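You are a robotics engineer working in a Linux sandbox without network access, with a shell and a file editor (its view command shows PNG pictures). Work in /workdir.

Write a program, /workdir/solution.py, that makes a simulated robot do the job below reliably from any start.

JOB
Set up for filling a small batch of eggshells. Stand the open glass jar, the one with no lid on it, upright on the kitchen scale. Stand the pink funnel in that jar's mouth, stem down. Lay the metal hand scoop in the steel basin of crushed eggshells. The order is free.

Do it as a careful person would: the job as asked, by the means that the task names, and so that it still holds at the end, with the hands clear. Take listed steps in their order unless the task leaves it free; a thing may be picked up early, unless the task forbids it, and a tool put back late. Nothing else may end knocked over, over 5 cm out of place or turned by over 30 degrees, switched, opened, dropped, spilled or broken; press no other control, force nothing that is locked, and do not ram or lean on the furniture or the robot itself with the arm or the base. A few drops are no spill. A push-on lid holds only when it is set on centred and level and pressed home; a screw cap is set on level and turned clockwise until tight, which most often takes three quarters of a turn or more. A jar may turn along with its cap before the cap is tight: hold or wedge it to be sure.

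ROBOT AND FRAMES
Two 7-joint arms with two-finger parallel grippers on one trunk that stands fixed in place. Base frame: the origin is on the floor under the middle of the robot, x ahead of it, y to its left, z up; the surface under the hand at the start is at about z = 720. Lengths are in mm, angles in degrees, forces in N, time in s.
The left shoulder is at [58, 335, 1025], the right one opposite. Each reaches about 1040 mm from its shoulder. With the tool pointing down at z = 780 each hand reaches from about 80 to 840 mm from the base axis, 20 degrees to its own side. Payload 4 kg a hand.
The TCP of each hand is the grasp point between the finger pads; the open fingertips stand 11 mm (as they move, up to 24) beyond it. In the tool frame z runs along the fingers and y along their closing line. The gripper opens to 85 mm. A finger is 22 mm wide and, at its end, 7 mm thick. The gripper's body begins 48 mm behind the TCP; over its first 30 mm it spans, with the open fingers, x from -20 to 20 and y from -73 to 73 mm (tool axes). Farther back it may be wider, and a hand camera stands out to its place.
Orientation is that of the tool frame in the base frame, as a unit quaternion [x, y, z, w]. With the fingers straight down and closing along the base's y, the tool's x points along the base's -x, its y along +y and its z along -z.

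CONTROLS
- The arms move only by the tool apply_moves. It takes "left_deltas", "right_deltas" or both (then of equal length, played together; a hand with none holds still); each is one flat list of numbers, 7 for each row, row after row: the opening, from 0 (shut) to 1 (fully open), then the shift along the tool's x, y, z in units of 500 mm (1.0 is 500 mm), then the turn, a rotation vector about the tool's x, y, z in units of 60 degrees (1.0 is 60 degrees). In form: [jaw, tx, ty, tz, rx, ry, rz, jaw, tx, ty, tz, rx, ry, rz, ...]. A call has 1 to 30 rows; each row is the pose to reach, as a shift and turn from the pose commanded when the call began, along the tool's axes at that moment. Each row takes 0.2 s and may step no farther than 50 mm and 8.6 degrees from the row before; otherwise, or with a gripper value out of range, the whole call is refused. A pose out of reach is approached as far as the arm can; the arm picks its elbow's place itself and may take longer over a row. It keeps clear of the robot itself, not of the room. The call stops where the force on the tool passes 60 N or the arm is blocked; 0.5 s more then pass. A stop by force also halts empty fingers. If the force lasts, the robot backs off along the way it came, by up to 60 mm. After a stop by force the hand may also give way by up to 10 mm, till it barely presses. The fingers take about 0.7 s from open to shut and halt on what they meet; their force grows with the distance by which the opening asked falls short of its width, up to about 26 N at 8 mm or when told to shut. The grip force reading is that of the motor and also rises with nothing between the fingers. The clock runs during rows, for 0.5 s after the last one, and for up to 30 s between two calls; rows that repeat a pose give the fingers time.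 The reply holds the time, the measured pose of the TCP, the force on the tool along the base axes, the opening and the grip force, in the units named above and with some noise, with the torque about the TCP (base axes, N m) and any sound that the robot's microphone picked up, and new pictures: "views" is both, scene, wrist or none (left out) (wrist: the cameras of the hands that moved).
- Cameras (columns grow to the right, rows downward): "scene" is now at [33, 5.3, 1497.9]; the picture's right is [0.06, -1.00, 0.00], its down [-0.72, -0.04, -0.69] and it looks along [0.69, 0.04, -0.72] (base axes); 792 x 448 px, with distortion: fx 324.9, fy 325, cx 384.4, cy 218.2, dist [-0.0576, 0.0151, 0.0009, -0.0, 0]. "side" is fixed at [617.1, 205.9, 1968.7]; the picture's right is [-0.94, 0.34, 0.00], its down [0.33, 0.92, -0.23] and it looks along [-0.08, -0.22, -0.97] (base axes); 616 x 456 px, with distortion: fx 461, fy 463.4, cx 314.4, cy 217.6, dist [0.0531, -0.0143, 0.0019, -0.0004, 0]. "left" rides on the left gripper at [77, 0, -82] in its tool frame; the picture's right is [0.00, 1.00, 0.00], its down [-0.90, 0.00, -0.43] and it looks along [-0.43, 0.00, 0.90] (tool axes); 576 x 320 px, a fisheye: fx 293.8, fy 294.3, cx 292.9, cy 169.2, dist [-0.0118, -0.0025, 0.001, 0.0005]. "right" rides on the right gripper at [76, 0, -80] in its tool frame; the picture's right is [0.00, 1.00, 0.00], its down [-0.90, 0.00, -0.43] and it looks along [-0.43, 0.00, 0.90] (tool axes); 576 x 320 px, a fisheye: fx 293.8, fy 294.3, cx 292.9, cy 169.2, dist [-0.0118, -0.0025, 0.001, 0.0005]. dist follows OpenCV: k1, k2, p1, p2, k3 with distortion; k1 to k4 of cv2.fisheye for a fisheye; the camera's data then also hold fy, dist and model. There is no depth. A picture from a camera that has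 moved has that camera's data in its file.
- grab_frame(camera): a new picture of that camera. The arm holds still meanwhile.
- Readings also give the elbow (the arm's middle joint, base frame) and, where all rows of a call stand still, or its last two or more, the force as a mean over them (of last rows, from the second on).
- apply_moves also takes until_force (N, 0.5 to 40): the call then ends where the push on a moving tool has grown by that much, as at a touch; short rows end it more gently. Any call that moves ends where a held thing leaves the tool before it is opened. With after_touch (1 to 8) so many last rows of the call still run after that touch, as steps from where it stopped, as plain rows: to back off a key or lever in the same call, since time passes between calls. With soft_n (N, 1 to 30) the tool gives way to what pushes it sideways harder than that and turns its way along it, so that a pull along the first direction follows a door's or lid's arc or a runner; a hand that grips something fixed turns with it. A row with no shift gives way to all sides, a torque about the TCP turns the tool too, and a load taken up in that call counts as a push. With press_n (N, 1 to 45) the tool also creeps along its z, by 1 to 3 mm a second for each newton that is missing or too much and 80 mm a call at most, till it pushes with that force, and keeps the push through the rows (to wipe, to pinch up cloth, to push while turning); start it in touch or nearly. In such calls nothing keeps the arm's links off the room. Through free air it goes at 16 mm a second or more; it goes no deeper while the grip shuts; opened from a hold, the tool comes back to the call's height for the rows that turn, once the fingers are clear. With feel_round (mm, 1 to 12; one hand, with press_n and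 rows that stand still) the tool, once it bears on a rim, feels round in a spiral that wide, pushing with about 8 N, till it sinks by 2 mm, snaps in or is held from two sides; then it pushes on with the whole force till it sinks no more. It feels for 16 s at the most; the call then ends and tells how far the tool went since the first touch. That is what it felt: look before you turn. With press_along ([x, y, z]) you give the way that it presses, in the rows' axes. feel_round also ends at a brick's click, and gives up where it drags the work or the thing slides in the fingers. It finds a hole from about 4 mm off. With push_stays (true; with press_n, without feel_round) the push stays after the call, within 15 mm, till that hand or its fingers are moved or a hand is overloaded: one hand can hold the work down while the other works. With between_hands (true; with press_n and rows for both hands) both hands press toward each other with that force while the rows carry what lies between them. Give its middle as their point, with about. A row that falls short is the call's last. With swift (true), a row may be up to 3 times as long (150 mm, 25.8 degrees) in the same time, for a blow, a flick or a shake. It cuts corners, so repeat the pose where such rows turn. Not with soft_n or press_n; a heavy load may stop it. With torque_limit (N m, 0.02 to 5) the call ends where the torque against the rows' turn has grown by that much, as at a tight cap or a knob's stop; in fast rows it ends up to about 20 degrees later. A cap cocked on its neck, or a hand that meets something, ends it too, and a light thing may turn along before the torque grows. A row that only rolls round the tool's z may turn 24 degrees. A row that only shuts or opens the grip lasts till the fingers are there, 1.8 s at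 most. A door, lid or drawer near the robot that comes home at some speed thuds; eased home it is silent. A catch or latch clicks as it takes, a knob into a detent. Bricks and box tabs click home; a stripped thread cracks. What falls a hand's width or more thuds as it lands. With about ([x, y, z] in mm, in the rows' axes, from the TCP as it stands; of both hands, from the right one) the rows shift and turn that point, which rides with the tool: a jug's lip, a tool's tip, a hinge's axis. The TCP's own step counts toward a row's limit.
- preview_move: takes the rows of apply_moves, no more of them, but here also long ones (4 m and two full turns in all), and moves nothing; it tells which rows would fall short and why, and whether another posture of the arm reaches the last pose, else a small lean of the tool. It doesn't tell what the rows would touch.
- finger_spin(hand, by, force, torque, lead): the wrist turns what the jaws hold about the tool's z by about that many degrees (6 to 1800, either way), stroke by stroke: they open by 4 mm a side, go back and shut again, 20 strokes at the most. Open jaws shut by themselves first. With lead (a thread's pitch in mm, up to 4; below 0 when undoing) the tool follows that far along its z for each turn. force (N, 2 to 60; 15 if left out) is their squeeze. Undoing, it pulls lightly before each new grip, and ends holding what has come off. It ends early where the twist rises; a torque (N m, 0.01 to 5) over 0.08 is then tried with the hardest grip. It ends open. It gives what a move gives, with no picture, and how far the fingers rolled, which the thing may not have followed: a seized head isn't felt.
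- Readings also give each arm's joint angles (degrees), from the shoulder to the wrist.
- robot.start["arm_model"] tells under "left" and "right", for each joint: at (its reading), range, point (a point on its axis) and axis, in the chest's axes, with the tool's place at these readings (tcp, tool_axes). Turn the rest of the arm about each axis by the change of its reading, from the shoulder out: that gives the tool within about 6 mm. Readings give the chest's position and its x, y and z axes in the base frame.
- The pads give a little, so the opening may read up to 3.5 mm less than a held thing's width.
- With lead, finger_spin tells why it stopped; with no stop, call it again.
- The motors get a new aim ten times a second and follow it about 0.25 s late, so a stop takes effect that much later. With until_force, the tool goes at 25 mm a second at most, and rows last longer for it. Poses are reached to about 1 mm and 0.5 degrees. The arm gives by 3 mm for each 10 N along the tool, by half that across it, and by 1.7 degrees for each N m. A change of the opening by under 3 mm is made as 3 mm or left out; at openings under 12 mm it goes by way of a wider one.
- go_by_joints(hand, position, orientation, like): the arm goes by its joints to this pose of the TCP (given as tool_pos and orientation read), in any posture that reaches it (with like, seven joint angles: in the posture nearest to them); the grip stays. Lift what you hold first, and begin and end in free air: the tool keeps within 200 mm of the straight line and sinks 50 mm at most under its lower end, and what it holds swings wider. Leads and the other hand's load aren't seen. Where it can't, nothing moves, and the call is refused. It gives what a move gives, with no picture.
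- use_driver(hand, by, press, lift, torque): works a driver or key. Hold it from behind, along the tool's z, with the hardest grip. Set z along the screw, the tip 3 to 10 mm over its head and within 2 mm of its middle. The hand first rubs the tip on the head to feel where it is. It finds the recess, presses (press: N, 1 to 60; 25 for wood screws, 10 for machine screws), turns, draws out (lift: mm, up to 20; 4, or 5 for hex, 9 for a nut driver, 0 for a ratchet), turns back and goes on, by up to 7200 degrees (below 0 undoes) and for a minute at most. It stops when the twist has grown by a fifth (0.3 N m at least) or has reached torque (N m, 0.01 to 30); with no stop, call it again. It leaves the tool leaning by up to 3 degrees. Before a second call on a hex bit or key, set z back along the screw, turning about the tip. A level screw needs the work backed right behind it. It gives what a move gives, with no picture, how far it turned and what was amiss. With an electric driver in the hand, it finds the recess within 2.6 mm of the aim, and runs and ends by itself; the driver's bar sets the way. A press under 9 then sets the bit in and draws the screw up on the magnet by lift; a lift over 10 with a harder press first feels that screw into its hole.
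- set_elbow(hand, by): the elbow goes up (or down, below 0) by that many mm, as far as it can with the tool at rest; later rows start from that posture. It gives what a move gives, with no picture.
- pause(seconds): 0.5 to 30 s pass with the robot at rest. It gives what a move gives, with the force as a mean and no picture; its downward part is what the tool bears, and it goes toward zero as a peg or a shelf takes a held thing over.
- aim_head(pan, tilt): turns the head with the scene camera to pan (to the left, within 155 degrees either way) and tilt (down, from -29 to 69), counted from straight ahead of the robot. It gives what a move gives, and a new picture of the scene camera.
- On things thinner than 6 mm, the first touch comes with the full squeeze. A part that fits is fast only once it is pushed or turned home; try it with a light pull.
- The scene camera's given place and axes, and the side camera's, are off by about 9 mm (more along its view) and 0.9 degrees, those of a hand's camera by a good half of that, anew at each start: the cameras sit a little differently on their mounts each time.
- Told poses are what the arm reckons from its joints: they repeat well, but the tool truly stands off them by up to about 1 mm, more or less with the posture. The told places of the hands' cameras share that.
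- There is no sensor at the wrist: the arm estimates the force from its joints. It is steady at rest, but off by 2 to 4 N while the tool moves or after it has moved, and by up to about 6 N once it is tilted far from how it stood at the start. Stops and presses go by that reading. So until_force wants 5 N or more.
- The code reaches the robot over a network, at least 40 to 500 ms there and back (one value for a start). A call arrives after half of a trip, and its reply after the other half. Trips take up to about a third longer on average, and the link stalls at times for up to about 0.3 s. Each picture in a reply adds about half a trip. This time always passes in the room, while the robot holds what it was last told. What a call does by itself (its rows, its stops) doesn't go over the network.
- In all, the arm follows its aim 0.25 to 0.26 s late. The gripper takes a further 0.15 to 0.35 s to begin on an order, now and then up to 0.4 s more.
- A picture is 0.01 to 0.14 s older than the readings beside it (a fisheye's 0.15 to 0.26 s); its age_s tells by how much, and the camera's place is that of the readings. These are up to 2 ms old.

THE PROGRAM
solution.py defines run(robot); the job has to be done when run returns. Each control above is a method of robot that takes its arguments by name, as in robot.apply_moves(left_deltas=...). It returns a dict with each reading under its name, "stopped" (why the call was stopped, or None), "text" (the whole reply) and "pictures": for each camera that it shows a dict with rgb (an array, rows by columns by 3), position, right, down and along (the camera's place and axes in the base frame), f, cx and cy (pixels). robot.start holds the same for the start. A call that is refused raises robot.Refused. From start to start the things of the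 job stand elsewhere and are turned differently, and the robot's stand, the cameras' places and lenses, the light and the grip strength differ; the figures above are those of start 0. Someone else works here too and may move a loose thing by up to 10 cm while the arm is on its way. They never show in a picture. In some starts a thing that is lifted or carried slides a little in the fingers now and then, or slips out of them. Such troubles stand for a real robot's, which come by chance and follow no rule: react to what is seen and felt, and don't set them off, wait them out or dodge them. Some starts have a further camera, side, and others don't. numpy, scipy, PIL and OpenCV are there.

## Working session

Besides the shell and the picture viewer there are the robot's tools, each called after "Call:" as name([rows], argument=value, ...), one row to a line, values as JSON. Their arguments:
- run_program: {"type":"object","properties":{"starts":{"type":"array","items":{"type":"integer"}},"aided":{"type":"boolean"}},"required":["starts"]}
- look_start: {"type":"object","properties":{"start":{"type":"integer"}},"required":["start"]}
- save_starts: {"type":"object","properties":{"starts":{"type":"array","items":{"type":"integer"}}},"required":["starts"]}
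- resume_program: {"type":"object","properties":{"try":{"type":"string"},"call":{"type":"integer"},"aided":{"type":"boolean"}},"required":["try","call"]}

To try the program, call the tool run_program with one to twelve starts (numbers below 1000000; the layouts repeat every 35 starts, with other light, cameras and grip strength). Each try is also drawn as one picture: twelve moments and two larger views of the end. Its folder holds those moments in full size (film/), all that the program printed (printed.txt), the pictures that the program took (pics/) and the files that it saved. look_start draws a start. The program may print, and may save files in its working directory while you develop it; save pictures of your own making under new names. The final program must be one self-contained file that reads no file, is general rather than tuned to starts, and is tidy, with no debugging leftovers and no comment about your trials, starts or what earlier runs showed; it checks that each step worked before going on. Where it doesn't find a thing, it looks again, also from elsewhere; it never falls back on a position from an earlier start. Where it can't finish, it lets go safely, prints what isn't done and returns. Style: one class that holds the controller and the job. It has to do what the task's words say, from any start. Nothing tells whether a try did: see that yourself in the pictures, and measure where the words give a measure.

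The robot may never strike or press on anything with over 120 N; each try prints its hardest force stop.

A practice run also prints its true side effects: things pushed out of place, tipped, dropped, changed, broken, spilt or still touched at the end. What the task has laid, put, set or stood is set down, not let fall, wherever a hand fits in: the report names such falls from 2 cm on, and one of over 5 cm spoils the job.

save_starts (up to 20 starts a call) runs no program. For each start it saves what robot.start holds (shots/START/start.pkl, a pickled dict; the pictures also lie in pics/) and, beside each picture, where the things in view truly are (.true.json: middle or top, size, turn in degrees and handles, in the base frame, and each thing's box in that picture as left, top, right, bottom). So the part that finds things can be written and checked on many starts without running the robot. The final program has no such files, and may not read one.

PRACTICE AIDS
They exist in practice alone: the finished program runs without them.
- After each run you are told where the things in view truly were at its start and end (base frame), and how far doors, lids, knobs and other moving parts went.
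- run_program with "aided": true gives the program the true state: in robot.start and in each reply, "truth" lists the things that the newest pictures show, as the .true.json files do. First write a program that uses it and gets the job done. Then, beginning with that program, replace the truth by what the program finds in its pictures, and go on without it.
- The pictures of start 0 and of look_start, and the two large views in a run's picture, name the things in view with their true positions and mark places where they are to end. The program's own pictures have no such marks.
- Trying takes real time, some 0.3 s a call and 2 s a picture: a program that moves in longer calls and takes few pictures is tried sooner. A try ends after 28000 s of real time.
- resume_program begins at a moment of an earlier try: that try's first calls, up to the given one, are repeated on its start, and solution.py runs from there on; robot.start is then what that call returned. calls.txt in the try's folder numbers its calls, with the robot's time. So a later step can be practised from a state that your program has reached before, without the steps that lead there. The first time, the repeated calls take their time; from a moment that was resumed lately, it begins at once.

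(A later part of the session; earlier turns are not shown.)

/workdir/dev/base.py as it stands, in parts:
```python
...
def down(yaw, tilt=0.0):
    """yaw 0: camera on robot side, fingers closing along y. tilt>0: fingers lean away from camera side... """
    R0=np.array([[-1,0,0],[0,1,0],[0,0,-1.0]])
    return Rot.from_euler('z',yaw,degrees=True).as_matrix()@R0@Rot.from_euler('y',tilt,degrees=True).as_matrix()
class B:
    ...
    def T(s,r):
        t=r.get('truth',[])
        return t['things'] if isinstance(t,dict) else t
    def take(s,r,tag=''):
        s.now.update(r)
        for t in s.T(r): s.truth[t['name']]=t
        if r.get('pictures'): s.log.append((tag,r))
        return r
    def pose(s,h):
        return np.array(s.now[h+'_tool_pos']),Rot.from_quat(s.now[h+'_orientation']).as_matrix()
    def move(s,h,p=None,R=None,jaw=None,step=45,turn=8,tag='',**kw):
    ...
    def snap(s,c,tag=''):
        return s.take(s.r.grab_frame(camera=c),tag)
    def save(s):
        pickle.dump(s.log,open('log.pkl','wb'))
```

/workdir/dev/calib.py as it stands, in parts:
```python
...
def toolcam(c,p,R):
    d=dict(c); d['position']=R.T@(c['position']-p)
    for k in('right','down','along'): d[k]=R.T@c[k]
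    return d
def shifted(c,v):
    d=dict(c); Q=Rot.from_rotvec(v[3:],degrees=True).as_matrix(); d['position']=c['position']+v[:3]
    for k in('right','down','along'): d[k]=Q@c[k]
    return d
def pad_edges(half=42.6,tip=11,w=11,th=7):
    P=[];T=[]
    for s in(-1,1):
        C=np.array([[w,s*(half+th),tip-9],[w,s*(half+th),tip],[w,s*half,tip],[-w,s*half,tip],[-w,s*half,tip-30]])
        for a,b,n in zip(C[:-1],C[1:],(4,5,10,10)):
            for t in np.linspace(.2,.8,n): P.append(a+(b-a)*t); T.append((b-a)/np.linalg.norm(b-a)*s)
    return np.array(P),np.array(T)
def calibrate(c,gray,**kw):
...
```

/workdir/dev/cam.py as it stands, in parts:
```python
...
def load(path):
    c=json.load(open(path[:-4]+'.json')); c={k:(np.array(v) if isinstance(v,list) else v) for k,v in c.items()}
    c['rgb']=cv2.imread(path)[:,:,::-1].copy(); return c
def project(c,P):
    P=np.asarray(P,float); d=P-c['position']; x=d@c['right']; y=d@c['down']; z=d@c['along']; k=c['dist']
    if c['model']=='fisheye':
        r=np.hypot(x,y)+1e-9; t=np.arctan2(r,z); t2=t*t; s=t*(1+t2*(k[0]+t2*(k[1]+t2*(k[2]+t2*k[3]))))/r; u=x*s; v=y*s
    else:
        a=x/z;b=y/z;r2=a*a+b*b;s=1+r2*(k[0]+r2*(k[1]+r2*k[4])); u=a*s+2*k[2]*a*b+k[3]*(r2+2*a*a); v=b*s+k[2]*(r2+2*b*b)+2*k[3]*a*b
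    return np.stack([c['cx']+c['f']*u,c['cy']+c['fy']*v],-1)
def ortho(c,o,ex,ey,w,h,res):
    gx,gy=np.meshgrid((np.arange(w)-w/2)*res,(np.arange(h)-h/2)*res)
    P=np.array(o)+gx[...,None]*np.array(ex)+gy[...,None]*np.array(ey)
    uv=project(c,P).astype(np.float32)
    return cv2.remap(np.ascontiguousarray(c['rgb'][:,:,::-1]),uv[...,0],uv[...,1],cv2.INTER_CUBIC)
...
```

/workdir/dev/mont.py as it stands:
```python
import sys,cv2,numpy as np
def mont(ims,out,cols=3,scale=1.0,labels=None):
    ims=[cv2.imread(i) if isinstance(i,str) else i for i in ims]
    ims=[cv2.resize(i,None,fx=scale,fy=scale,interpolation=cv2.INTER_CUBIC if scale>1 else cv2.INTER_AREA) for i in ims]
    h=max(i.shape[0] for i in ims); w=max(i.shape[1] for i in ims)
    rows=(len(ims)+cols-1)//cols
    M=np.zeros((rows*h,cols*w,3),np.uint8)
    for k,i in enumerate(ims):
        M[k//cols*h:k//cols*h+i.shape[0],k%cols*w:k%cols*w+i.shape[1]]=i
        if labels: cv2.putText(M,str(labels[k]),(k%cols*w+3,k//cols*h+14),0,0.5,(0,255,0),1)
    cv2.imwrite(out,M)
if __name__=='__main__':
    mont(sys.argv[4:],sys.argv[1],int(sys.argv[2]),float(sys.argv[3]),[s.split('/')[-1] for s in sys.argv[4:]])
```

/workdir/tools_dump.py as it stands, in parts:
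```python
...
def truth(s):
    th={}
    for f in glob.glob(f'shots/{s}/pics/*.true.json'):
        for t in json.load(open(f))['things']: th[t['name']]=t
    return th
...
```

```bash
cd /workdir/dev; python3 - <<'E'
import re
s=open('calib.py').read()
s=s.replace("def pad_edges(half=42.6,tip=11,w=11,th=7):","def pad_edges(half=42.8,tip=11,w=9.6,th=7):")
s=s.replace("C=np.array([[w,s*(half+th),tip-9],[w,s*(half+th),tip],","C=np.array([[w,s*(half+th),tip],").replace("(4,5,10,10)","(6,10,10)")
open('calib.py','w').write(s)
E
cat > he.py <<'E'
from calib import *
import pickle,sys,itertools
np.set_printoptions(precision=2,suppress=True,linewidth=170)
def rays(c,uv):
    K=np.array([[c['f'],0,c['cx']],[0,c['fy'],c['cy']],[0,0,1]])
    n=cv2.fisheye.undistortPoints(np.array(uv,np.float64).reshape(-1,1,2),K,np.array(c['dist'])).reshape(-1,2)
    return np.c_[n,np.ones(len(n))]
def handeye(run,start,h):
    st=pickle.load(open(f'../shots/{start}/start.pkl','rb'))
    c0=toolcam(st['pictures'][h],np.array(st[h+'_tool_pos']),Rot.from_quat(st[h+'_orientation']).as_matrix())
    import glob
    cs=[load(f) for f in sorted(glob.glob(f'../runs/{run}/pics/*_{h}.png'))[1:]]+[st['pictures'][h]]
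    vf=calibrate(c0,c0['rgb'].max(2))[0]
    C0=np.c_[c0['right'],c0['down'],c0['along']]
    sift=cv2.SIFT_create(contrastThreshold=.008); F=[]
    for c in cs:
        im=ortho(c,[550,0,720],[1,0,0],[0,1,0],600,1400,1.0); g=cv2.cvtColor(im,cv2.COLOR_BGR2GRAY)
        k,d=sift.detectAndCompute(g,(g>40).astype(np.uint8)); P=np.array([[550+x.pt[0]-300,x.pt[1]-700,720] for x in k]); F.append((P,d,rays(c,project(c,P))))
    M=[]
    for i,j in itertools.combinations(range(len(cs)),2):
        m=[a for a,b in cv2.BFMatcher().knnMatch(F[i][1],F[j][1],k=2) if a.distance<.75*b.distance and np.linalg.norm(F[i][0][a.queryIdx]-F[j][0][a.trainIdx])<30]
        if len(m)>5: M.append((i,j,F[i][2][[a.queryIdx for a in m]],F[j][2][[a.trainIdx for a in m]]))
    def hit(c,r,v):
        C=np.c_[c['right'],c['down'],c['along']]; R=C@C0.T; o=c['position']+R@v[:3]; d=r@(R@Rot.from_rotvec(v[3:],degrees=True).as_matrix()@C0).T
        return (o+d*((720-o[2])/d[:,2])[:,None])[:,:2]
    f=lambda v:np.concatenate([(hit(cs[i],a,v)-hit(cs[j],b,v)).ravel() for i,j,a,b in M])
    r=least_squares(f,vf,loss='cauchy',f_scale=1.0)
    print(run,h,'n',len(r.fun),'med',np.median(np.abs(r.fun)).round(2),'\n  handeye',r.x,'\n  fingers',vf)
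    v=r.x.copy(); P,T=pad_edges()
    # where do the finger points found by the finger fit lie, by the hand-eye camera
    a=shifted(c0,vf);b=shifted(c0,v)
    for q in ([0,0,11],[0,0,60],[0,0,150]):
        A=np.c_[a['right'],a['down'],a['along']];Bm=np.c_[b['right'],b['down'],b['along']]
        print('   diff at',q,Bm@(A.T@(q-a['position']))+b['position']-q)
if __name__=='__main__':
  for run,s in (('003_start0',0),('004_start11',11)):
    for h in('left','right'): handeye(run,s,h)
E
python3 he.py
```

```text
003_start0 left n 5214 med 1.11 
  handeye [ 4.81  0.34 -6.26  0.16  0.28 -0.23] 
  fingers [ 6.94  0.6  -4.29  0.11 -0.04 -0.01]
   diff at [0, 0, 11] [-1.6  -0.03 -1.49]
   diff at [0, 0, 60] [-1.32 -0.08 -1.49]
   diff at [0, 0, 150] [-0.82 -0.16 -1.48]
003_start0 right n 7186 med 1.21 
  handeye [  8.14   0.37 -16.16   0.55  -0.9    0.18] 
  fingers [  5.5   -0.71 -14.19   0.1   -0.08   0.18]
   diff at [0, 0, 11] [ 1.13  0.26 -3.15]
   diff at [0, 0, 60] [ 0.43 -0.12 -3.15]
   diff at [0, 0, 150] [-0.86 -0.82 -3.17]
004_start11 left n 2208 med 0.52 
  handeye [-2.81  3.17 -2.66 -0.1   0.07  0.44] 
  fingers [-1.88  2.75 -2.61 -0.04 -0.06  0.26]
   diff at [0, 0, 11] [-0.69  0.28  0.11]
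   diff at [0, 0, 60] [-0.58  0.33  0.11]
   diff at [0, 0, 150] [-0.37  0.42  0.1 ]
004_start11 right n 10054 med 0.6 
  handeye [-3.96  0.07 -3.07 -0.57  0.2  -0.22] 
  fingers [-2.87 -0.49 -1.   -0.29 -0.34 -0.05]
   diff at [0, 0, 11] [-0.2   1.25 -1.36]
   diff at [0, 0, 60] [ 0.27  1.48 -1.35]
   diff at [0, 0, 150] [ 1.12  1.92 -1.35]
```

```bash
cd /workdir; sed -i 's/half=42.8,tip=11/half=42.8,tip=10/' dev/calib.py; cat >> dev/base.py <<'E'
    def home(s):
        for h,y in(('right',-1),('left',1)):
            s.take(s.r.go_by_joints(hand=h,position=[330,450*y,1100],orientation=list(Rot.from_matrix(down(180)).as_quat()),like=[-20,5,0,90,0,85,20*y*-1]))
            print(h,s.now[h+'_joint angles'],s.now['time'])
    def grip(s,h,jaw,n=5,**kw):
        s.jaw[h]=jaw
        r=s.take(s.r.apply_moves(**{h+'_deltas':[jaw,0,0,0,0,0,0]*n},**kw))
        print('grip',h,jaw,'open',r[h+'_opening'],r[h+'_grasp_force'],'F',r[h+'_wrist_force'],'T',r[h+'_wrist_torque'],r['stopped']); return r
    def tell(s,*names):
        for n in names:
            t=s.truth[n]; print('   TRUTH',n,t['centre'],'yaw',t['yaw'],'tilt',t['tilt'],t['foot_top_z'])
E
cat > dev/e3.py <<'E'
def run(robot):
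    b=B(robot); b.home(); b.take(robot.aim_head(pan=0,tilt=52))
    J='strained jar'
    jar=np.array(b.truth[J]['centre']); fun=np.array(b.truth['funnel']['centre'])+[0,12,0]
    b.move('right',[jar[0],jar[1],920],down(180),jaw=0); b.snap('scene'); b.tell(J); jar=np.array(b.truth[J]['centre'])
    for r in (36,44):
        b.move('right',[jar[0],jar[1]-r,912],down(180))
        b.move('right',[jar[0],jar[1]-r,860],down(180),until_force=5,step=2); b.snap('scene'); b.tell(J)
        b.move('right',[jar[0],jar[1]-r,912],down(180))
    b.move('right',[jar[0],jar[1],920],down(180),jaw=1); b.grip('right',1); b.snap('right')
    b.move('right',[jar[0],jar[1],850],down(180),until_force=5,step=2); b.snap('right'); b.snap('scene'); b.tell(J)
    p=b.pose('right')[0]
    b.move('right',p+[0,0,3])
    b.grip('right',0); b.snap('right'); b.snap('scene');b.tell(J)
    b.take(robot.pause(seconds=1)); print(b.now['right_wrist_force'])
    b.move('right',p+[0,0,40],step=10);b.snap('right'); b.snap('scene');b.tell(J)
    b.take(robot.pause(seconds=1)); print(b.now['right_wrist_force'])
    b.move('right',p+[0,0,-5],step=3,until_force=5); b.grip('right',1); b.snap('scene');b.tell(J)
    b.move('right',[jar[0],jar[1],930],down(180))
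    jar=np.array(b.truth[J]['centre'])
    b.move('right',[jar[0],jar[1]-35,930],down(180),jaw=.35)
    b.move('right',[jar[0],jar[1]-35,885],down(180),until_force=5,step=3); b.snap('right')
    p=b.pose('right')[0]
    b.grip('right',0); b.snap('right'); b.snap('scene');b.tell(J)
    b.move('right',p+[0,0,40],step=10);b.snap('right'); b.snap('scene');b.tell(J)
    b.move('right',p+[0,0,-5],step=3,until_force=5); b.grip('right',.35); b.snap('scene');b.tell(J)
    b.move('right',p+[0,0,100])
    # funnel
    F='funnel'
    b.move('left',[fun[0],fun[1]+58,940],down(180),jaw=0); b.snap('scene'); b.tell(F)
    b.move('left',[fun[0],fun[1]+54,880],down(180),until_force=5,step=2); b.snap('scene'); b.tell(F)
    b.move('left',[fun[0],fun[1]+54,940],down(180))
    b.move('left',[fun[0],fun[1]+66,940],down(180),jaw=.25); b.grip('left',.25)
    b.move('left',[fun[0],fun[1]+66,912],down(180),until_force=5,step=3); b.snap('left'); b.tell(F)
    b.grip('left',0); b.snap('left'); b.tell(F)
    b.move('left',[fun[0],fun[1]+66,1060],down(180),step=15); b.snap('left'); b.snap('scene'); b.tell(F,'measuring jug')
    b.move('right',[fun[0]-20,fun[1]-200,1000],down(180+80,0),jaw=1);
    b.move('right',[fun[0]-20,fun[1]-170,960],down(180+80,60)); b.snap('right'); b.tell(F)
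    b.save()
E
cat dev/base.py dev/e3.py > solution.py
```

```text
(no output)
```

Call:
run_program(starts=[9], aided=true)

```text
start 9: the program ran to its end; ended at 114 s after 64 calls; force stops 0; side effects: none; picture: runs/005_start9/film.png
truly, at the start (base frame, mm): strained jar middle [557.0, -338.0, 799.0], turned 119.0 degrees; kitchen scale pan top [598.0, -50.0, 738.0], turned -90.0 degrees; funnel middle [510.0, 158.0, 834.0], turned -90.0 degrees; hand scoop middle [439.0, 425.0, 741.0], turned 12.0 degrees; steel basin middle [800.0, 250.0, 773.0], turned -90.0 degrees; measuring jug middle [525.0, 170.0, 792.0], turned 0.0 degrees; kitchen scale tare button middle [494.0, -105.0, 739.0], slid to -0.0 (shut 0.0, open 2.0); kitchen scale middle [580.0, -50.0, 729.0], turned -90.0 degrees
truly, at the end (base frame, mm): strained jar middle [557.0, -338.0, 799.0], turned 119.0 degrees; kitchen scale pan top [598.0, -50.0, 738.0], turned -90.0 degrees; funnel middle [514.0, 136.0, 842.0], turned -94.0 degrees; hand scoop middle [439.0, 425.0, 741.0], turned 12.0 degrees; steel basin middle [800.0, 250.0, 773.0], turned -90.0 degrees; measuring jug middle [525.0, 170.0, 792.0], turned 0.0 degrees; kitchen scale tare button middle [494.0, -105.0, 739.0], slid to -0.0 (shut 0.0, open 2.0); kitchen scale middle [580.0, -50.0, 729.0], turned -90.0 degrees; blue canister cap middle [808.0, 26.0, 907.0], turned -87.0 degrees; plastic canister middle [812.0, -50.0, 819.0], turned -87.0 degrees; white bottle cap middle [831.0, 543.0, 1099.0], turned -46.0 degrees
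truly, parts that move: kitchen scale tare button slides from 0 (shut) to 2 (open) mm: -0 at the start, -0 to -0 on the way, -0 at the end
99.0] yaw 119.0 tilt 0 [720.0, 878.0]
 right t 82.3 to [ 557. -372.  985.] err [-0.1 -0.2  0.5] 0.1 F [-0.9, -0.8, 0.6] T [0.24, -0.16, -0.02] open 30.0 0.1 J [-8.5, 28.5, -5.7, 80.3, 3.0, 71.1, 2.5] None
 left t 85.6 to [510. 228. 940.] err [0.3 1.1 0.6] 0.3 F [-0.4, -0.5, 1.2] T [0.02, -0.06, -0.04] open 0.0 35.3 J [26.7, 26.7, 21.1, 93.4, -10.8, 61.7, -2.4] None
   TRUTH funnel [510.0, 158.0, 834.0] yaw -90.0 tilt 0 [763.0, 904.0]
 left t 90.1 to [510. 227. 910.] err [ 0.1 -0.2  2.1] 0.3 F [0.4, -0.5, 3.1] T [0.23, -0.13, 0.1] open 0.0 35.4 J [27.8, 28.9, 22.2, 96.1, -12.6, 57.1, -1.1] None
 left t 91.6 to [510. 224. 880.] err [ 0.6  2.4 32.3] 0.2 F [-1.0, -1.5, 1.4] T [0.26, -0.12, 0.02] open 0.0 35.9 J [27.6, 29.0, 22.1, 95.9, -12.6, 57.4, -1.1] stopped in row 3 (left hand): the force on the tool changed by as much as was asked; the commanded pose now lies on the row's line, as far along as the tool got
   TRUTH funnel [511.0, 135.0, 844.0] yaw -93.0 tilt 18 [750.0, 938.0]
 left t 93.9 to [510. 224. 940.] err [-0.5 -1.4 -0.7] 0.7 F [-0.5, -1.0, -0.1] T [0.12, -0.12, 0.05] open 0.0 35.5 J [28.8, 27.3, 22.7, 93.0, -11.2, 62.2, -3.5] None
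 left t 95.5 to [510. 236. 940.] err [ 0.4 -0.5 -0.3] 0.3 F [-0.6, -0.8, -0.1] T [0.07, -0.07, 0.01] open 20.8 0.1 J [26.8, 26.9, 22.5, 93.5, -11.5, 62.0, -1.0] None
grip left 0.25 open 20.8 0.1 F [-0.6, -0.9, 0.0] T [0.07, -0.06, 0.01] None
 left t 100.1 to [510. 236. 912.] err [-0.4  0.5 -0.7] 0.3 F [-0.4, -1.5, -0.3] T [0.22, -0.11, 0.04] open 20.8 0.1 J [26.3, 28.7, 21.8, 96.6, -12.4, 56.8, -0.1] None
   TRUTH funnel [513.0, 137.0, 842.0] yaw -94.0 tilt 16 [748.0, 935.0]
grip left 0 open 0.0 34.7 F [-0.4, -1.5, -0.3] T [0.22, -0.11, 0.03] None
   TRUTH funnel [514.0, 136.0, 842.0] yaw -94.0 tilt 18 [746.0, 939.0]
 left t 106.2 to [ 510.  236. 1060.] err [0.  0.5 0.5] 0.1 F [-0.4, -1.7, -0.7] T [0.19, -0.01, 0.01] open 0.0 35.7 J [26.6, 21.2, 22.7, 78.7, -8.2, 81.7, -4.1] None
   TRUTH funnel [514.0, 136.0, 842.0] yaw -94.0 tilt 18 [746.0, 939.0]
   TRUTH measuring jug [525.0, 170.0, 792.0] yaw 0.0 tilt 0 [720.0, 865.0]
 right t 110.2 to [ 490.  -30. 1000.] err [-0.4  0.2  0. ] 0.4 F [-1.6, 1.0, 0.9] T [-0.13, -0.35, 0.0] open 84.8 0.0 J [20.1, 34.1, -26.9, 71.5, 15.2, 77.9, 34.1] None
 right t 112.9 to [490.   0. 960.] err [0.8 0.1 0.5] 0.5 F [-0.9, 2.3, 0.9] T [0.0, 0.04, -0.19] open 84.8 0.1 J [-32.7, 56.9, -70.9, 115.0, -15.0, 8.4, 84.0] None
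   TRUTH funnel [514.0, 136.0, 842.0] yaw -94.0 tilt 18 [746.0, 939.0]
```

```bash
cd /workdir; d=$(ls -d runs/* | tail -1); echo $d; sed -e 's/ J \[[^]]*\]//' -e 's/the force on the tool changed.*//' $d/printed.txt | cut -c1-220; python3 dev/mont.py v.png 3 1 $(ls $d/pics/*.png | grep -v -e scene -e side -e 000_ )
```

```text
runs/005_start9
right [-24.8, -2.0, -0.6, 98.6, 0.0, 83.6, 24.5] 7.0
left [13.6, -4.0, 35.3, 99.7, 2.2, 83.6, 21.4] 14.7
 right t 19.1 to [ 557. -338.  920.] err [ 1.3 -1.3  0.9] 0.5 F [-0.8, 0.4, -1.3] T [0.01, -0.08, 0.15] open 0.0 33.2 None
   TRUTH strained jar [557.0, -338.0, 799.0] yaw 119.0 tilt 0 [720.0, 878.0]
 right t 20.9 to [ 557. -374.  912.] err [-0.3 -0.8  0.1] 0.4 F [-1.0, -0.5, 1.1] T [0.22, -0.03, 0.08] open 0.0 32.7 None
 right t 23.3 to [ 557. -374.  860.] err [-0.5  0.  41.9] 0.4 F [-0.9, 0.6, 0.9] T [-0.04, -0.12, 0.18] open 0.0 32.4 stopped in row 8 (right hand): 
   TRUTH strained jar [557.0, -338.0, 799.0] yaw 119.0 tilt 0 [720.0, 878.0]
 right t 24.9 to [ 557. -374.  912.] err [ 0.5 -0.2 -0.7] 0.4 F [-0.3, 0.8, 0.1] T [0.01, -0.02, -0.08] open 0.0 32.6 None
 right t 25.9 to [ 557. -382.  912.] err [0.3 0.4 1. ] 0.5 F [-0.3, 0.5, 1.5] T [-0.08, 0.01, 0.13] open 0.0 32.7 None
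 right t 29.0 to [ 557. -382.  860.] err [ 0.   0.2 36.2] 0.5 F [0.2, -0.5, 2.8] T [-0.01, -0.09, 0.12] open 0.0 33.1 stopped in row 11 (right hand): 
   TRUTH strained jar [557.0, -338.0, 799.0] yaw 119.0 tilt 0 [720.0, 878.0]
 right t 30.6 to [ 557. -382.  912.] err [ 0.  -0.1  0.2] 0.3 F [-0.5, -1.8, 0.7] T [0.22, -0.11, 0.04] open 0.0 32.5 None
 right t 32.2 to [ 557. -338.  920.] err [-0.2  0.3 -0.2] 0.3 F [-2.6, -0.1, 0.7] T [-0.03, -0.56, 0.03] open 85.2 0.1 None
grip right 1 open 85.2 0.0 F [-2.6, -0.2, 0.6] T [-0.02, -0.56, 0.03] None
 right t 38.9 to [ 557. -338.  885.] err [ 0.  -0.1 -0.7] 0.1 F [-2.3, -1.2, 1.8] T [0.14, -0.25, 0.16] open 85.2 0.0 None
 right t 42.9 to [ 557. -338.  850.] err [ 0.1 -0.3 11.6] 0.4 F [-0.5, -0.4, 1.7] T [0.03, 0.01, 0.05] open 85.5 1.5 stopped in row 16 (right hand): 
   TRUTH strained jar [557.0, -338.0, 799.0] yaw 119.0 tilt 0 [720.0, 878.0]
 right t 45.0 to [ 557. -338.  865.] err [0.3 0.  0.2] 0.0 F [-0.3, -0.4, 0.3] T [0.15, -0.03, 0.08] open 85.2 0.2 None
grip right 0 open 82.5 39.5 F [-1.2, -0.3, 3.4] T [-0.03, 0.13, 0.13] None
   TRUTH strained jar [557.0, -338.0, 799.0] yaw 119.0 tilt 0 [720.0, 878.0]
[-1.5, -0.4, 3.2]
 right t 51.8 to [ 557. -338.  902.] err [-0.4  0.5 -1.3] 0.2 F [-2.8, -0.8, -1.9] T [0.05, -0.33, 0.15] open 73.5 43.8 None
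   TRUTH strained jar [557.0, -338.0, 822.0] yaw 118.0 tilt 1 [742.0, 901.0]
[-2.5, -0.8, -2.2]
 right t 57.5 to [ 557. -338.  857.] err [ 0.2  0.4 21.1] 0.1 F [-2.0, 0.7, -1.9] T [-0.05, -0.17, 0.0] open 73.5 43.2 stopped in row 10 (right hand): 
grip right 1 open 85.2 0.0 F [-2.2, 0.6, 1.0] T [-0.09, -0.25, 0.0] None
   TRUTH strained jar [557.0, -338.0, 799.0] yaw 118.0 tilt 0 [720.0, 878.0]
 right t 61.6 to [ 557. -338.  930.] err [-0.4  0.3 -0.2] 0.3 F [-1.5, 0.0, 1.1] T [0.06, -0.21, 0.08] open 85.2 0.0 None
 right t 63.3 to [ 557. -373.  930.] err [ 0.5 -0.8 -0.2] 0.2 F [-0.2, -1.0, 1.3] T [0.25, -0.06, 0.07] open 29.5 0.1 None
 right t 67.1 to [ 557. -373.  885.] err [-0.3  0.8  0. ] 0.2 F [-1.1, -0.7, 2.1] T [0.06, -0.02, -0.03] open 29.5 0.0 None
grip right 0 open 6.5 44.3 F [-0.6, -0.5, 2.0] T [-0.06, 0.02, 0.0] None
   TRUTH strained jar [557.0, -338.0, 799.0] yaw 119.0 tilt 0 [720.0, 878.0]
 right t 72.8 to [ 557. -372.  925.] err [ 0.  -0.3  0.1] 0.1 F [-0.1, -0.5, -2.8] T [0.11, -0.05, 0.15] open 6.5 44.0 None
   TRUTH strained jar [556.0, -338.0, 838.0] yaw 119.0 tilt 0 [759.0, 918.0]
 right t 78.0 to [ 557. -372.  880.] err [ 0.6 -0.3  5.5] 0.0 F [-0.6, 0.8, -1.6] T [-0.16, -0.02, 0.14] open 6.5 44.1 stopped in row 16 (right hand): 
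grip right 0.35 open 30.0 0.0 F [-0.3, 0.4, 1.1] T [0.08, -0.18, 0.27] None
   TRUTH strained jar [557.0, -338.0, 799.0] yaw 119.0 tilt 0 [720.0, 878.0]
 right t 82.3 to [ 557. -372.  985.] err [-0.1 -0.2  0.5] 0.1 F [-0.9, -0.8, 0.6] T [0.24, -0.16, -0.02] open 30.0 0.1 None
 left t 85.6 to [510. 228. 940.] err [0.3 1.1 0.6] 0.3 F [-0.4, -0.5, 1.2] T [0.02, -0.06, -0.04] open 0.0 35.3 None
   TRUTH funnel [510.0, 158.0, 834.0] yaw -90.0 tilt 0 [763.0, 904.0]
 left t 90.1 to [510. 227. 910.] err [ 0.1 -0.2  2.1] 0.3 F [0.4, -0.5, 3.1] T [0.23, -0.13, 0.1] open 0.0 35.4 None
 left t 91.6 to [510. 224. 880.] err [ 0.6  2.4 32.3] 0.2 F [-1.0, -1.5, 1.4] T [0.26, -0.12, 0.02] open 0.0 35.9 stopped in row 3 (left hand): 
   TRUTH funnel [511.0, 135.0, 844.0] yaw -93.0 tilt 18 [750.0, 938.0]
 left t 93.9 to [510. 224. 940.] err [-0.5 -1.4 -0.7] 0.7 F [-0.5, -1.0, -0.1] T [0.12, -0.12, 0.05] open 0.0 35.5 None
 left t 95.5 to [510. 236. 940.] err [ 0.4 -0.5 -0.3] 0.3 F [-0.6, -0.8, -0.1] T [0.07, -0.07, 0.01] open 20.8 0.1 None
grip left 0.25 open 20.8 0.1 F [-0.6, -0.9, 0.0] T [0.07, -0.06, 0.01] None
 left t 100.1 to [510. 236. 912.] err [-0.4  0.5 -0.7] 0.3 F [-0.4, -1.5, -0.3] T [0.22, -0.11, 0.04] open 20.8 0.1 None
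   TRUTH funnel [513.0, 137.0, 842.0] yaw -94.0 tilt 16 [748.0, 935.0]
grip left 0 open 0.0 34.7 F [-0.4, -1.5, -0.3] T [0.22, -0.11, 0.03] None
   TRUTH funnel [514.0, 136.0, 842.0] yaw -94.0 tilt 18 [746.0, 939.0]
 left t 106.2 to [ 510.  236. 1060.] err [0.  0.5 0.5] 0.1 F [-0.4, -1.7, -0.7] T [0.19, -0.01, 0.01] open 0.0 35.7 None
   TRUTH funnel [514.0, 136.0, 842.0] yaw -94.0 tilt 18 [746.0, 939.0]
   TRUTH measuring jug [525.0, 170.0, 792.0] yaw 0.0 tilt 0 [720.0, 865.0]
 right t 110.2 to [ 490.  -30. 1000.] err [-0.4  0.2  0. ] 0.4 F [-1.6, 1.0, 0.9] T [-0.13, -0.35, 0.0] open 84.8 0.0 None
 right t 112.9 to [490.   0. 960.] err [0.8 0.1 0.5] 0.5 F [-0.9, 2.3, 0.9] T [0.0, 0.04, -0.19] open 84.8 0.1 None
   TRUTH funnel [514.0, 136.0, 842.0] yaw -94.0 tilt 18 [746.0, 939.0]
```

View /workdir/v.png

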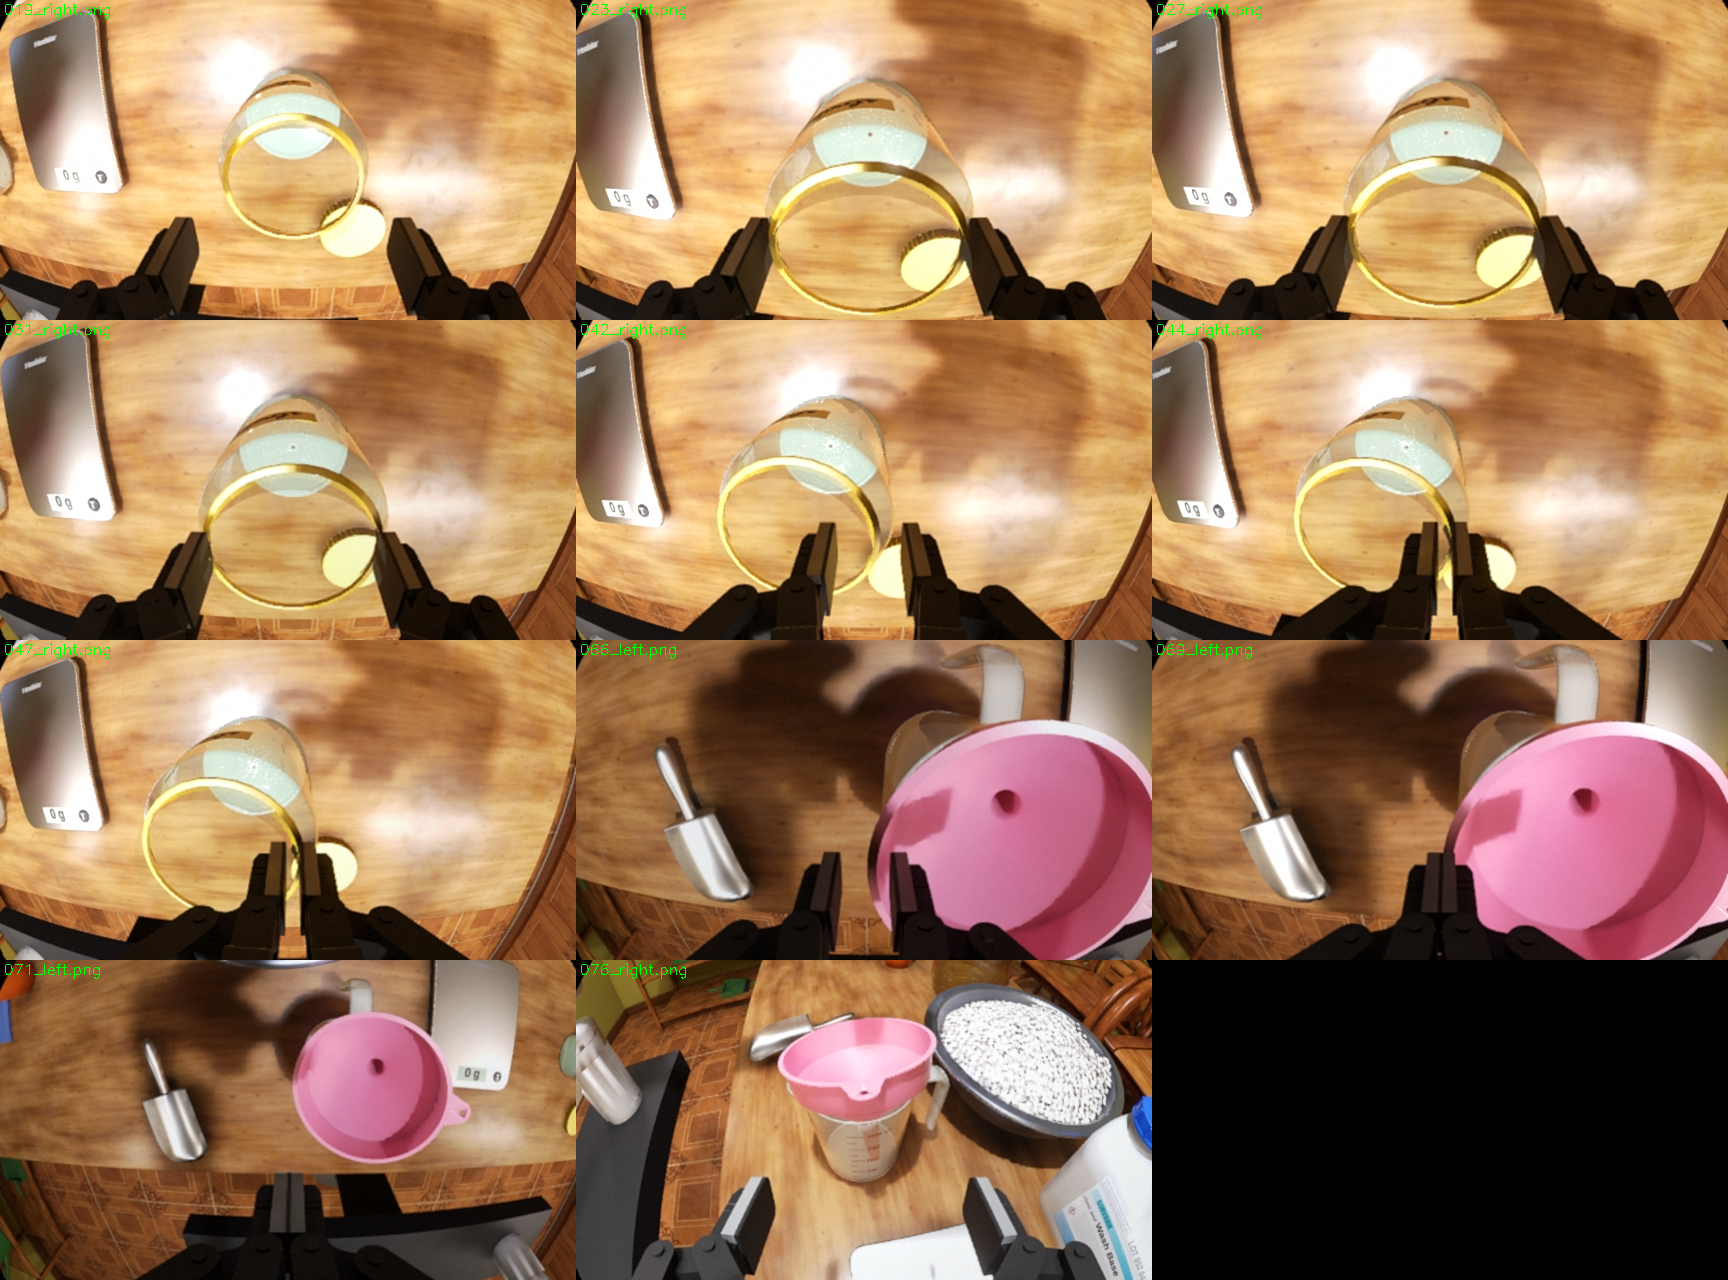

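```bash
cd /workdir; cat > dev/a1.py <<'E'
import numpy as np, pickle
from scipy.spatial.transform import Rotation as Rot
UP=np.array([0,0,1.0])
def rz(a): return Rot.from_euler('z',a,degrees=True).as_matrix()
def ry(a): return Rot.from_euler('y',a,degrees=True).as_matrix()
def aim(heading,lean=0): return rz(heading)@np.diag([1.0,-1,-1])@ry(lean)
def way(a): return np.array([np.cos(np.radians(a)),np.sin(np.radians(a)),0])
def az(v): return np.degrees(np.arctan2(v[1],v[0]))
def wrap(a): return (a+180)%360-180
SH={'left':np.array([60,335,1025.]),'right':np.array([60,-335,1025.])}
def posture(h,p,R):
    w=p-309.5*R[:,2]-SH[h]; d=np.linalg.norm(w); a,b=420.7,314.4
    j4=np.degrees(np.arccos(np.clip((d*d-a*a-b*b)/(2*a*b),-1,1)))
    j2=np.degrees(np.arccos(w[2]/d)-np.arccos(np.clip((d*d+a*a-b*b)/(2*a*d),-1,1)))
    M=(rz(az(w))@ry(j2+j4)).T@R@np.diag([-1.,-1,1])
    j5,j6,j7=Rot.from_matrix(M).as_euler('ZYZ',degrees=True)
    s=1 if h=='left' else -1
    return np.array([-s*az(w),j2,0,j4,s*j5,j6,s*j7]),d
def strain(h,p,R):
    q,d=posture(h,p,R)
    return max((d-660)/62,(330-d)/65,(q[5]-95)/17,(35-q[5])/20,(abs(q[6])-130)/35,(abs(q[4])-45)/35,0)
class B:
    def __init__(s,robot):
        s.r=robot; s.now={}; s.jaw={'left':1.0,'right':1.0}; s.truth={}; s.take(robot.start)
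    def take(s,r,tag=''):
        s.now.update(r)
        for t in r.get('truth',[]): s.truth[t['name']]=t
        return r
    def pose(s,h):
        return np.array(s.now[h+'_tool_pos']),Rot.from_quat(s.now[h+'_orientation']).as_matrix()
    def move(s,h,p,R=None,jaw=None,step=45,turn=8,tag='',**kw):
        p0,R0=s.pose(h); p=np.array(p,float); R=R0 if R is None else R
        if jaw is not None: s.jaw[h]=jaw
        def head(p,R):
            a=az(p-309.5*R[:,2]-SH[h]); return a+wrap(az(R[:,1])+90-a)
        h0,h1=head(p0,R0),head(p,R); A=rz(-h0)@R0; w=Rot.from_matrix(A.T@rz(-h1)@R).as_rotvec()
        n=int(np.ceil(max(np.linalg.norm(p-p0)/step,np.hypot(h1-h0,np.degrees(np.linalg.norm(w)))/turn,.5)))
        path=[(p0+(p-p0)*t,rz(h0+(h1-h0)*t)@A@Rot.from_rotvec(w*t).as_matrix()) for t in np.arange(1,n+1)/n]
        m=30 if abs(h1-h0)<150 else 18
        for k in range(0,n,m):
            p0,R0=s.pose(h)
            rows=[x for q,Q in path[k:k+m] for x in (s.jaw[h],*(R0.T@(q-p0)/500),*(Rot.from_matrix(R0.T@Q).as_rotvec(degrees=True)/60))]
            r=s.take(s.r.apply_moves(**{h+'_deltas':[float(x) for x in rows]},**kw))
            if r['stopped']: break
        q,Q=s.pose(h)
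        print(tag,h[0],'t',r['time'],'to',p.round(0),'err',(q-p).round(1),round(np.degrees(Rot.from_matrix(R.T@Q).magnitude()),1),'F',r[h+'_wrist_force'],'open',r[h+'_opening'],r[h+'_grasp_force'],'J',np.round(r[h+'_joint angles']).astype(int),r['stopped'],r.get('sound',''))
        return r
    def grip(s,h,jaw,n=5,**kw):
        s.jaw[h]=jaw
        r=s.take(s.r.apply_moves(**{h+'_deltas':[jaw,0,0,0,0,0,0]*n},**kw))
        print('grip',h,jaw,'open',r[h+'_opening'],r[h+'_grasp_force'],'F',r[h+'_wrist_force'],r['stopped']); return r
    def snap(s,c): return s.take(s.r.grab_frame(camera=c))
    def tell(s,n,h=None):
        t=s.truth[n]; rel=''
        if h: p,R=s.pose(h); rel=(R.T@(t['centre']-p)).round()
        print('   TRUTH',n,t['centre'],'yaw',t['yaw'],'tilt',t['tilt'],t['foot_top_z'],rel); return np.array(t['centre'],float)
    def home(s,h):
        y=1 if h=='left' else -1; p=np.array([330,450*y,1100.]); R=aim(az(p-SH[h]))
        s.take(s.r.go_by_joints(hand=h,position=list(p),orientation=list(Rot.from_matrix(R).as_quat()),like=[float(x) for x in posture(h,p,R)[0]]))
        print(h,s.now[h+'_joint angles'],s.now['time'])
    def park(s,h):
        y=1 if h=='left' else -1; p=np.array([330,450*y,1100.]); s.move(h,p,aim(az(p-SH[h])),jaw=1)
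def run(robot):
    b=B(robot); b.home('right'); b.home('left'); b.take(robot.aim_head(pan=0,tilt=52))
    J,F,S='strained jar','funnel','hand scoop'
    h='right'
    def lean(p): return float(np.clip((np.hypot(*(p-SH[h])[:2])-480)/8,0,25))
    pan=np.array(b.truth['kitchen scale pan']['top'])
    b.move(h,[pan[0]-30,pan[1],1010],aim(0,15)); b.snap(h)
    for z in (1000,935,900,900):
        jar=b.tell(J); L=lean(jar); R=aim(az(jar-SH[h]),L)
        b.move(h,[jar[0],jar[1],z],R); b.snap(h)
    jar=b.tell(J)
    zg=864+12*np.cos(np.radians(L))+2*np.sin(np.radians(L))
    b.move(h,[jar[0],jar[1],zg]-4*np.sin(np.radians(L))*way(az(jar-SH[h])),R,until_force=6,step=4); b.grip(h,0); b.snap(h); b.tell(J,h)
    p=b.pose(h)[0]
    b.move(h,p+[0,0,40],step=10,tag='lift'); b.snap(h); b.tell(J,h)
    if p[0]>pan[0]: b.move(h,[pan[0],p[1],zg+40],step=20,tag='carry'); b.tell(J,h)
    R2=aim(az(pan-SH[h]),L)
    b.move(h,[pan[0],pan[1],zg+40],R2,step=20,tag='carry'); b.snap(h); b.snap('scene'); b.tell(J,h); print(b.truth['kitchen scale pan'])
    b.move(h,[pan[0],pan[1],zg+10],R2,until_force=5,step=2,tag='set'); b.tell(J,h)
    b.grip(h,1); b.move(h,[pan[0],pan[1],960],step=15); b.snap(h); jar=b.tell(J)
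    # funnel
    for z in (1040,970,950):
        t=b.truth[F]; fun=b.tell(F)-12*way(t['yaw']); a=az(fun-SH[h]); g=fun-66*way(a); R=aim(a-90)
        b.move(h,[g[0],g[1],z],R,jaw=.3); b.snap(h)
    b.tell(F)
    b.move(h,[g[0],g[1],912],R,until_force=6,step=4); b.tell(F); b.grip(h,0); b.snap(h); b.tell(F,h)
    b.move(h,[g[0],g[1],1030],R,step=12,tag='lift'); b.snap(h); b.tell(F,h); b.tell('measuring jug')
    a2=az(jar-SH[h]); g2=jar-66*way(a2); R2=aim(a2-90)
    b.move(h,[*(g+.3*(g2-g))[:2],1060],R,step=15,tag='carry'); b.snap('scene'); b.tell(F,h)
    b.move(h,[g2[0],g2[1],1060],R2,step=15,tag='carry'); b.snap(h); b.snap('scene'); b.tell(F,h); b.tell(J)
    b.move(h,[g2[0],g2[1],990],R2,step=10,until_force=6); b.tell(F,h)
    b.move(h,[g2[0],g2[1],935],R2,step=2,until_force=5,tag='set'); b.snap(h); b.tell(F,h); b.tell(J)
    b.grip(h,.25); b.tell(F); p=b.pose(h)[0]
    b.move(h,p+[0,0,50],step=10); b.snap(h); b.tell(F)
    b.move(h,[jar[0]-40,jar[1]-20,1060],aim(a2,25),jaw=1); b.snap(h); b.tell(F); b.park(h)
    # scoop
    h='left'
    bas=np.array(b.truth['steel basin']['centre']); ab=az(bas-SH[h])
    for z in (1000,900,820,790):
        c=b.tell(S); y=b.truth[S]['yaw']; g=c+45*way(y); best=None
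        for flip in (0,180):
          for L in (0,10,20):
            for d in range(-90,91,15):
                R=aim(y+180+flip,L*(-1 if flip else 1)); R2=rz(ab+180+d-y)@R; g2=bas+55*way(ab+180+d)
                st=max(strain(h,np.r_[g[:2],747],R),strain(h,np.r_[g[:2],900],R),strain(h,np.r_[g2[:2],800],R2),strain(h,np.r_[g2[:2],880],R2))
                cost=st**2+L/60+abs(d)/300
                if best is None or cost<best[0]: best=(cost,R,R2,g2,flip,L,d,st)
        _,R,R2,g2=best[:4]; print(best[4:])
        b.move(h,[g[0],g[1],z],R,jaw=1 if z>850 else .6); b.snap(h)
    b.tell(S)
    b.move(h,[g[0],g[1],749],R,until_force=6,step=4); b.grip(h,0); b.snap(h); b.tell(S,h)
    b.move(h,[g[0],g[1],780],R,step=10,tag='lift'); b.tell(S,h)
    b.move(h,[g[0],g[1],920],R,step=20,tag='lift'); b.snap(h); b.tell(S,h)
    m=(g+g2)/2
    b.move(h,[m[0]-20,m[1],920],R2,step=20,turn=6,tag='carry'); b.tell(S,h)
    b.move(h,[g2[0],g2[1],890],R2,step=20,tag='carry'); b.snap(h); b.snap('scene'); b.tell(S,h); b.tell('steel basin')
    b.move(h,[g2[0],g2[1],830],R2,step=10,until_force=6); b.tell(S,h)
    b.move(h,[g2[0],g2[1],780],R2,step=2,until_force=5,tag='set'); b.tell(S,h)
    b.grip(h,.5); b.tell(S); b.move(h,[g2[0],g2[1],890],R2,step=15); b.snap(h); b.tell(S)
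    b.move(h,[bas[0]-100,bas[1],980],aim(ab,25),jaw=1); b.snap(h)
    b.park(h); b.snap('scene'); b.tell(J);b.tell(F);b.tell(S)
E
cp dev/a1.py solution.py
```

```text
(no output)
```

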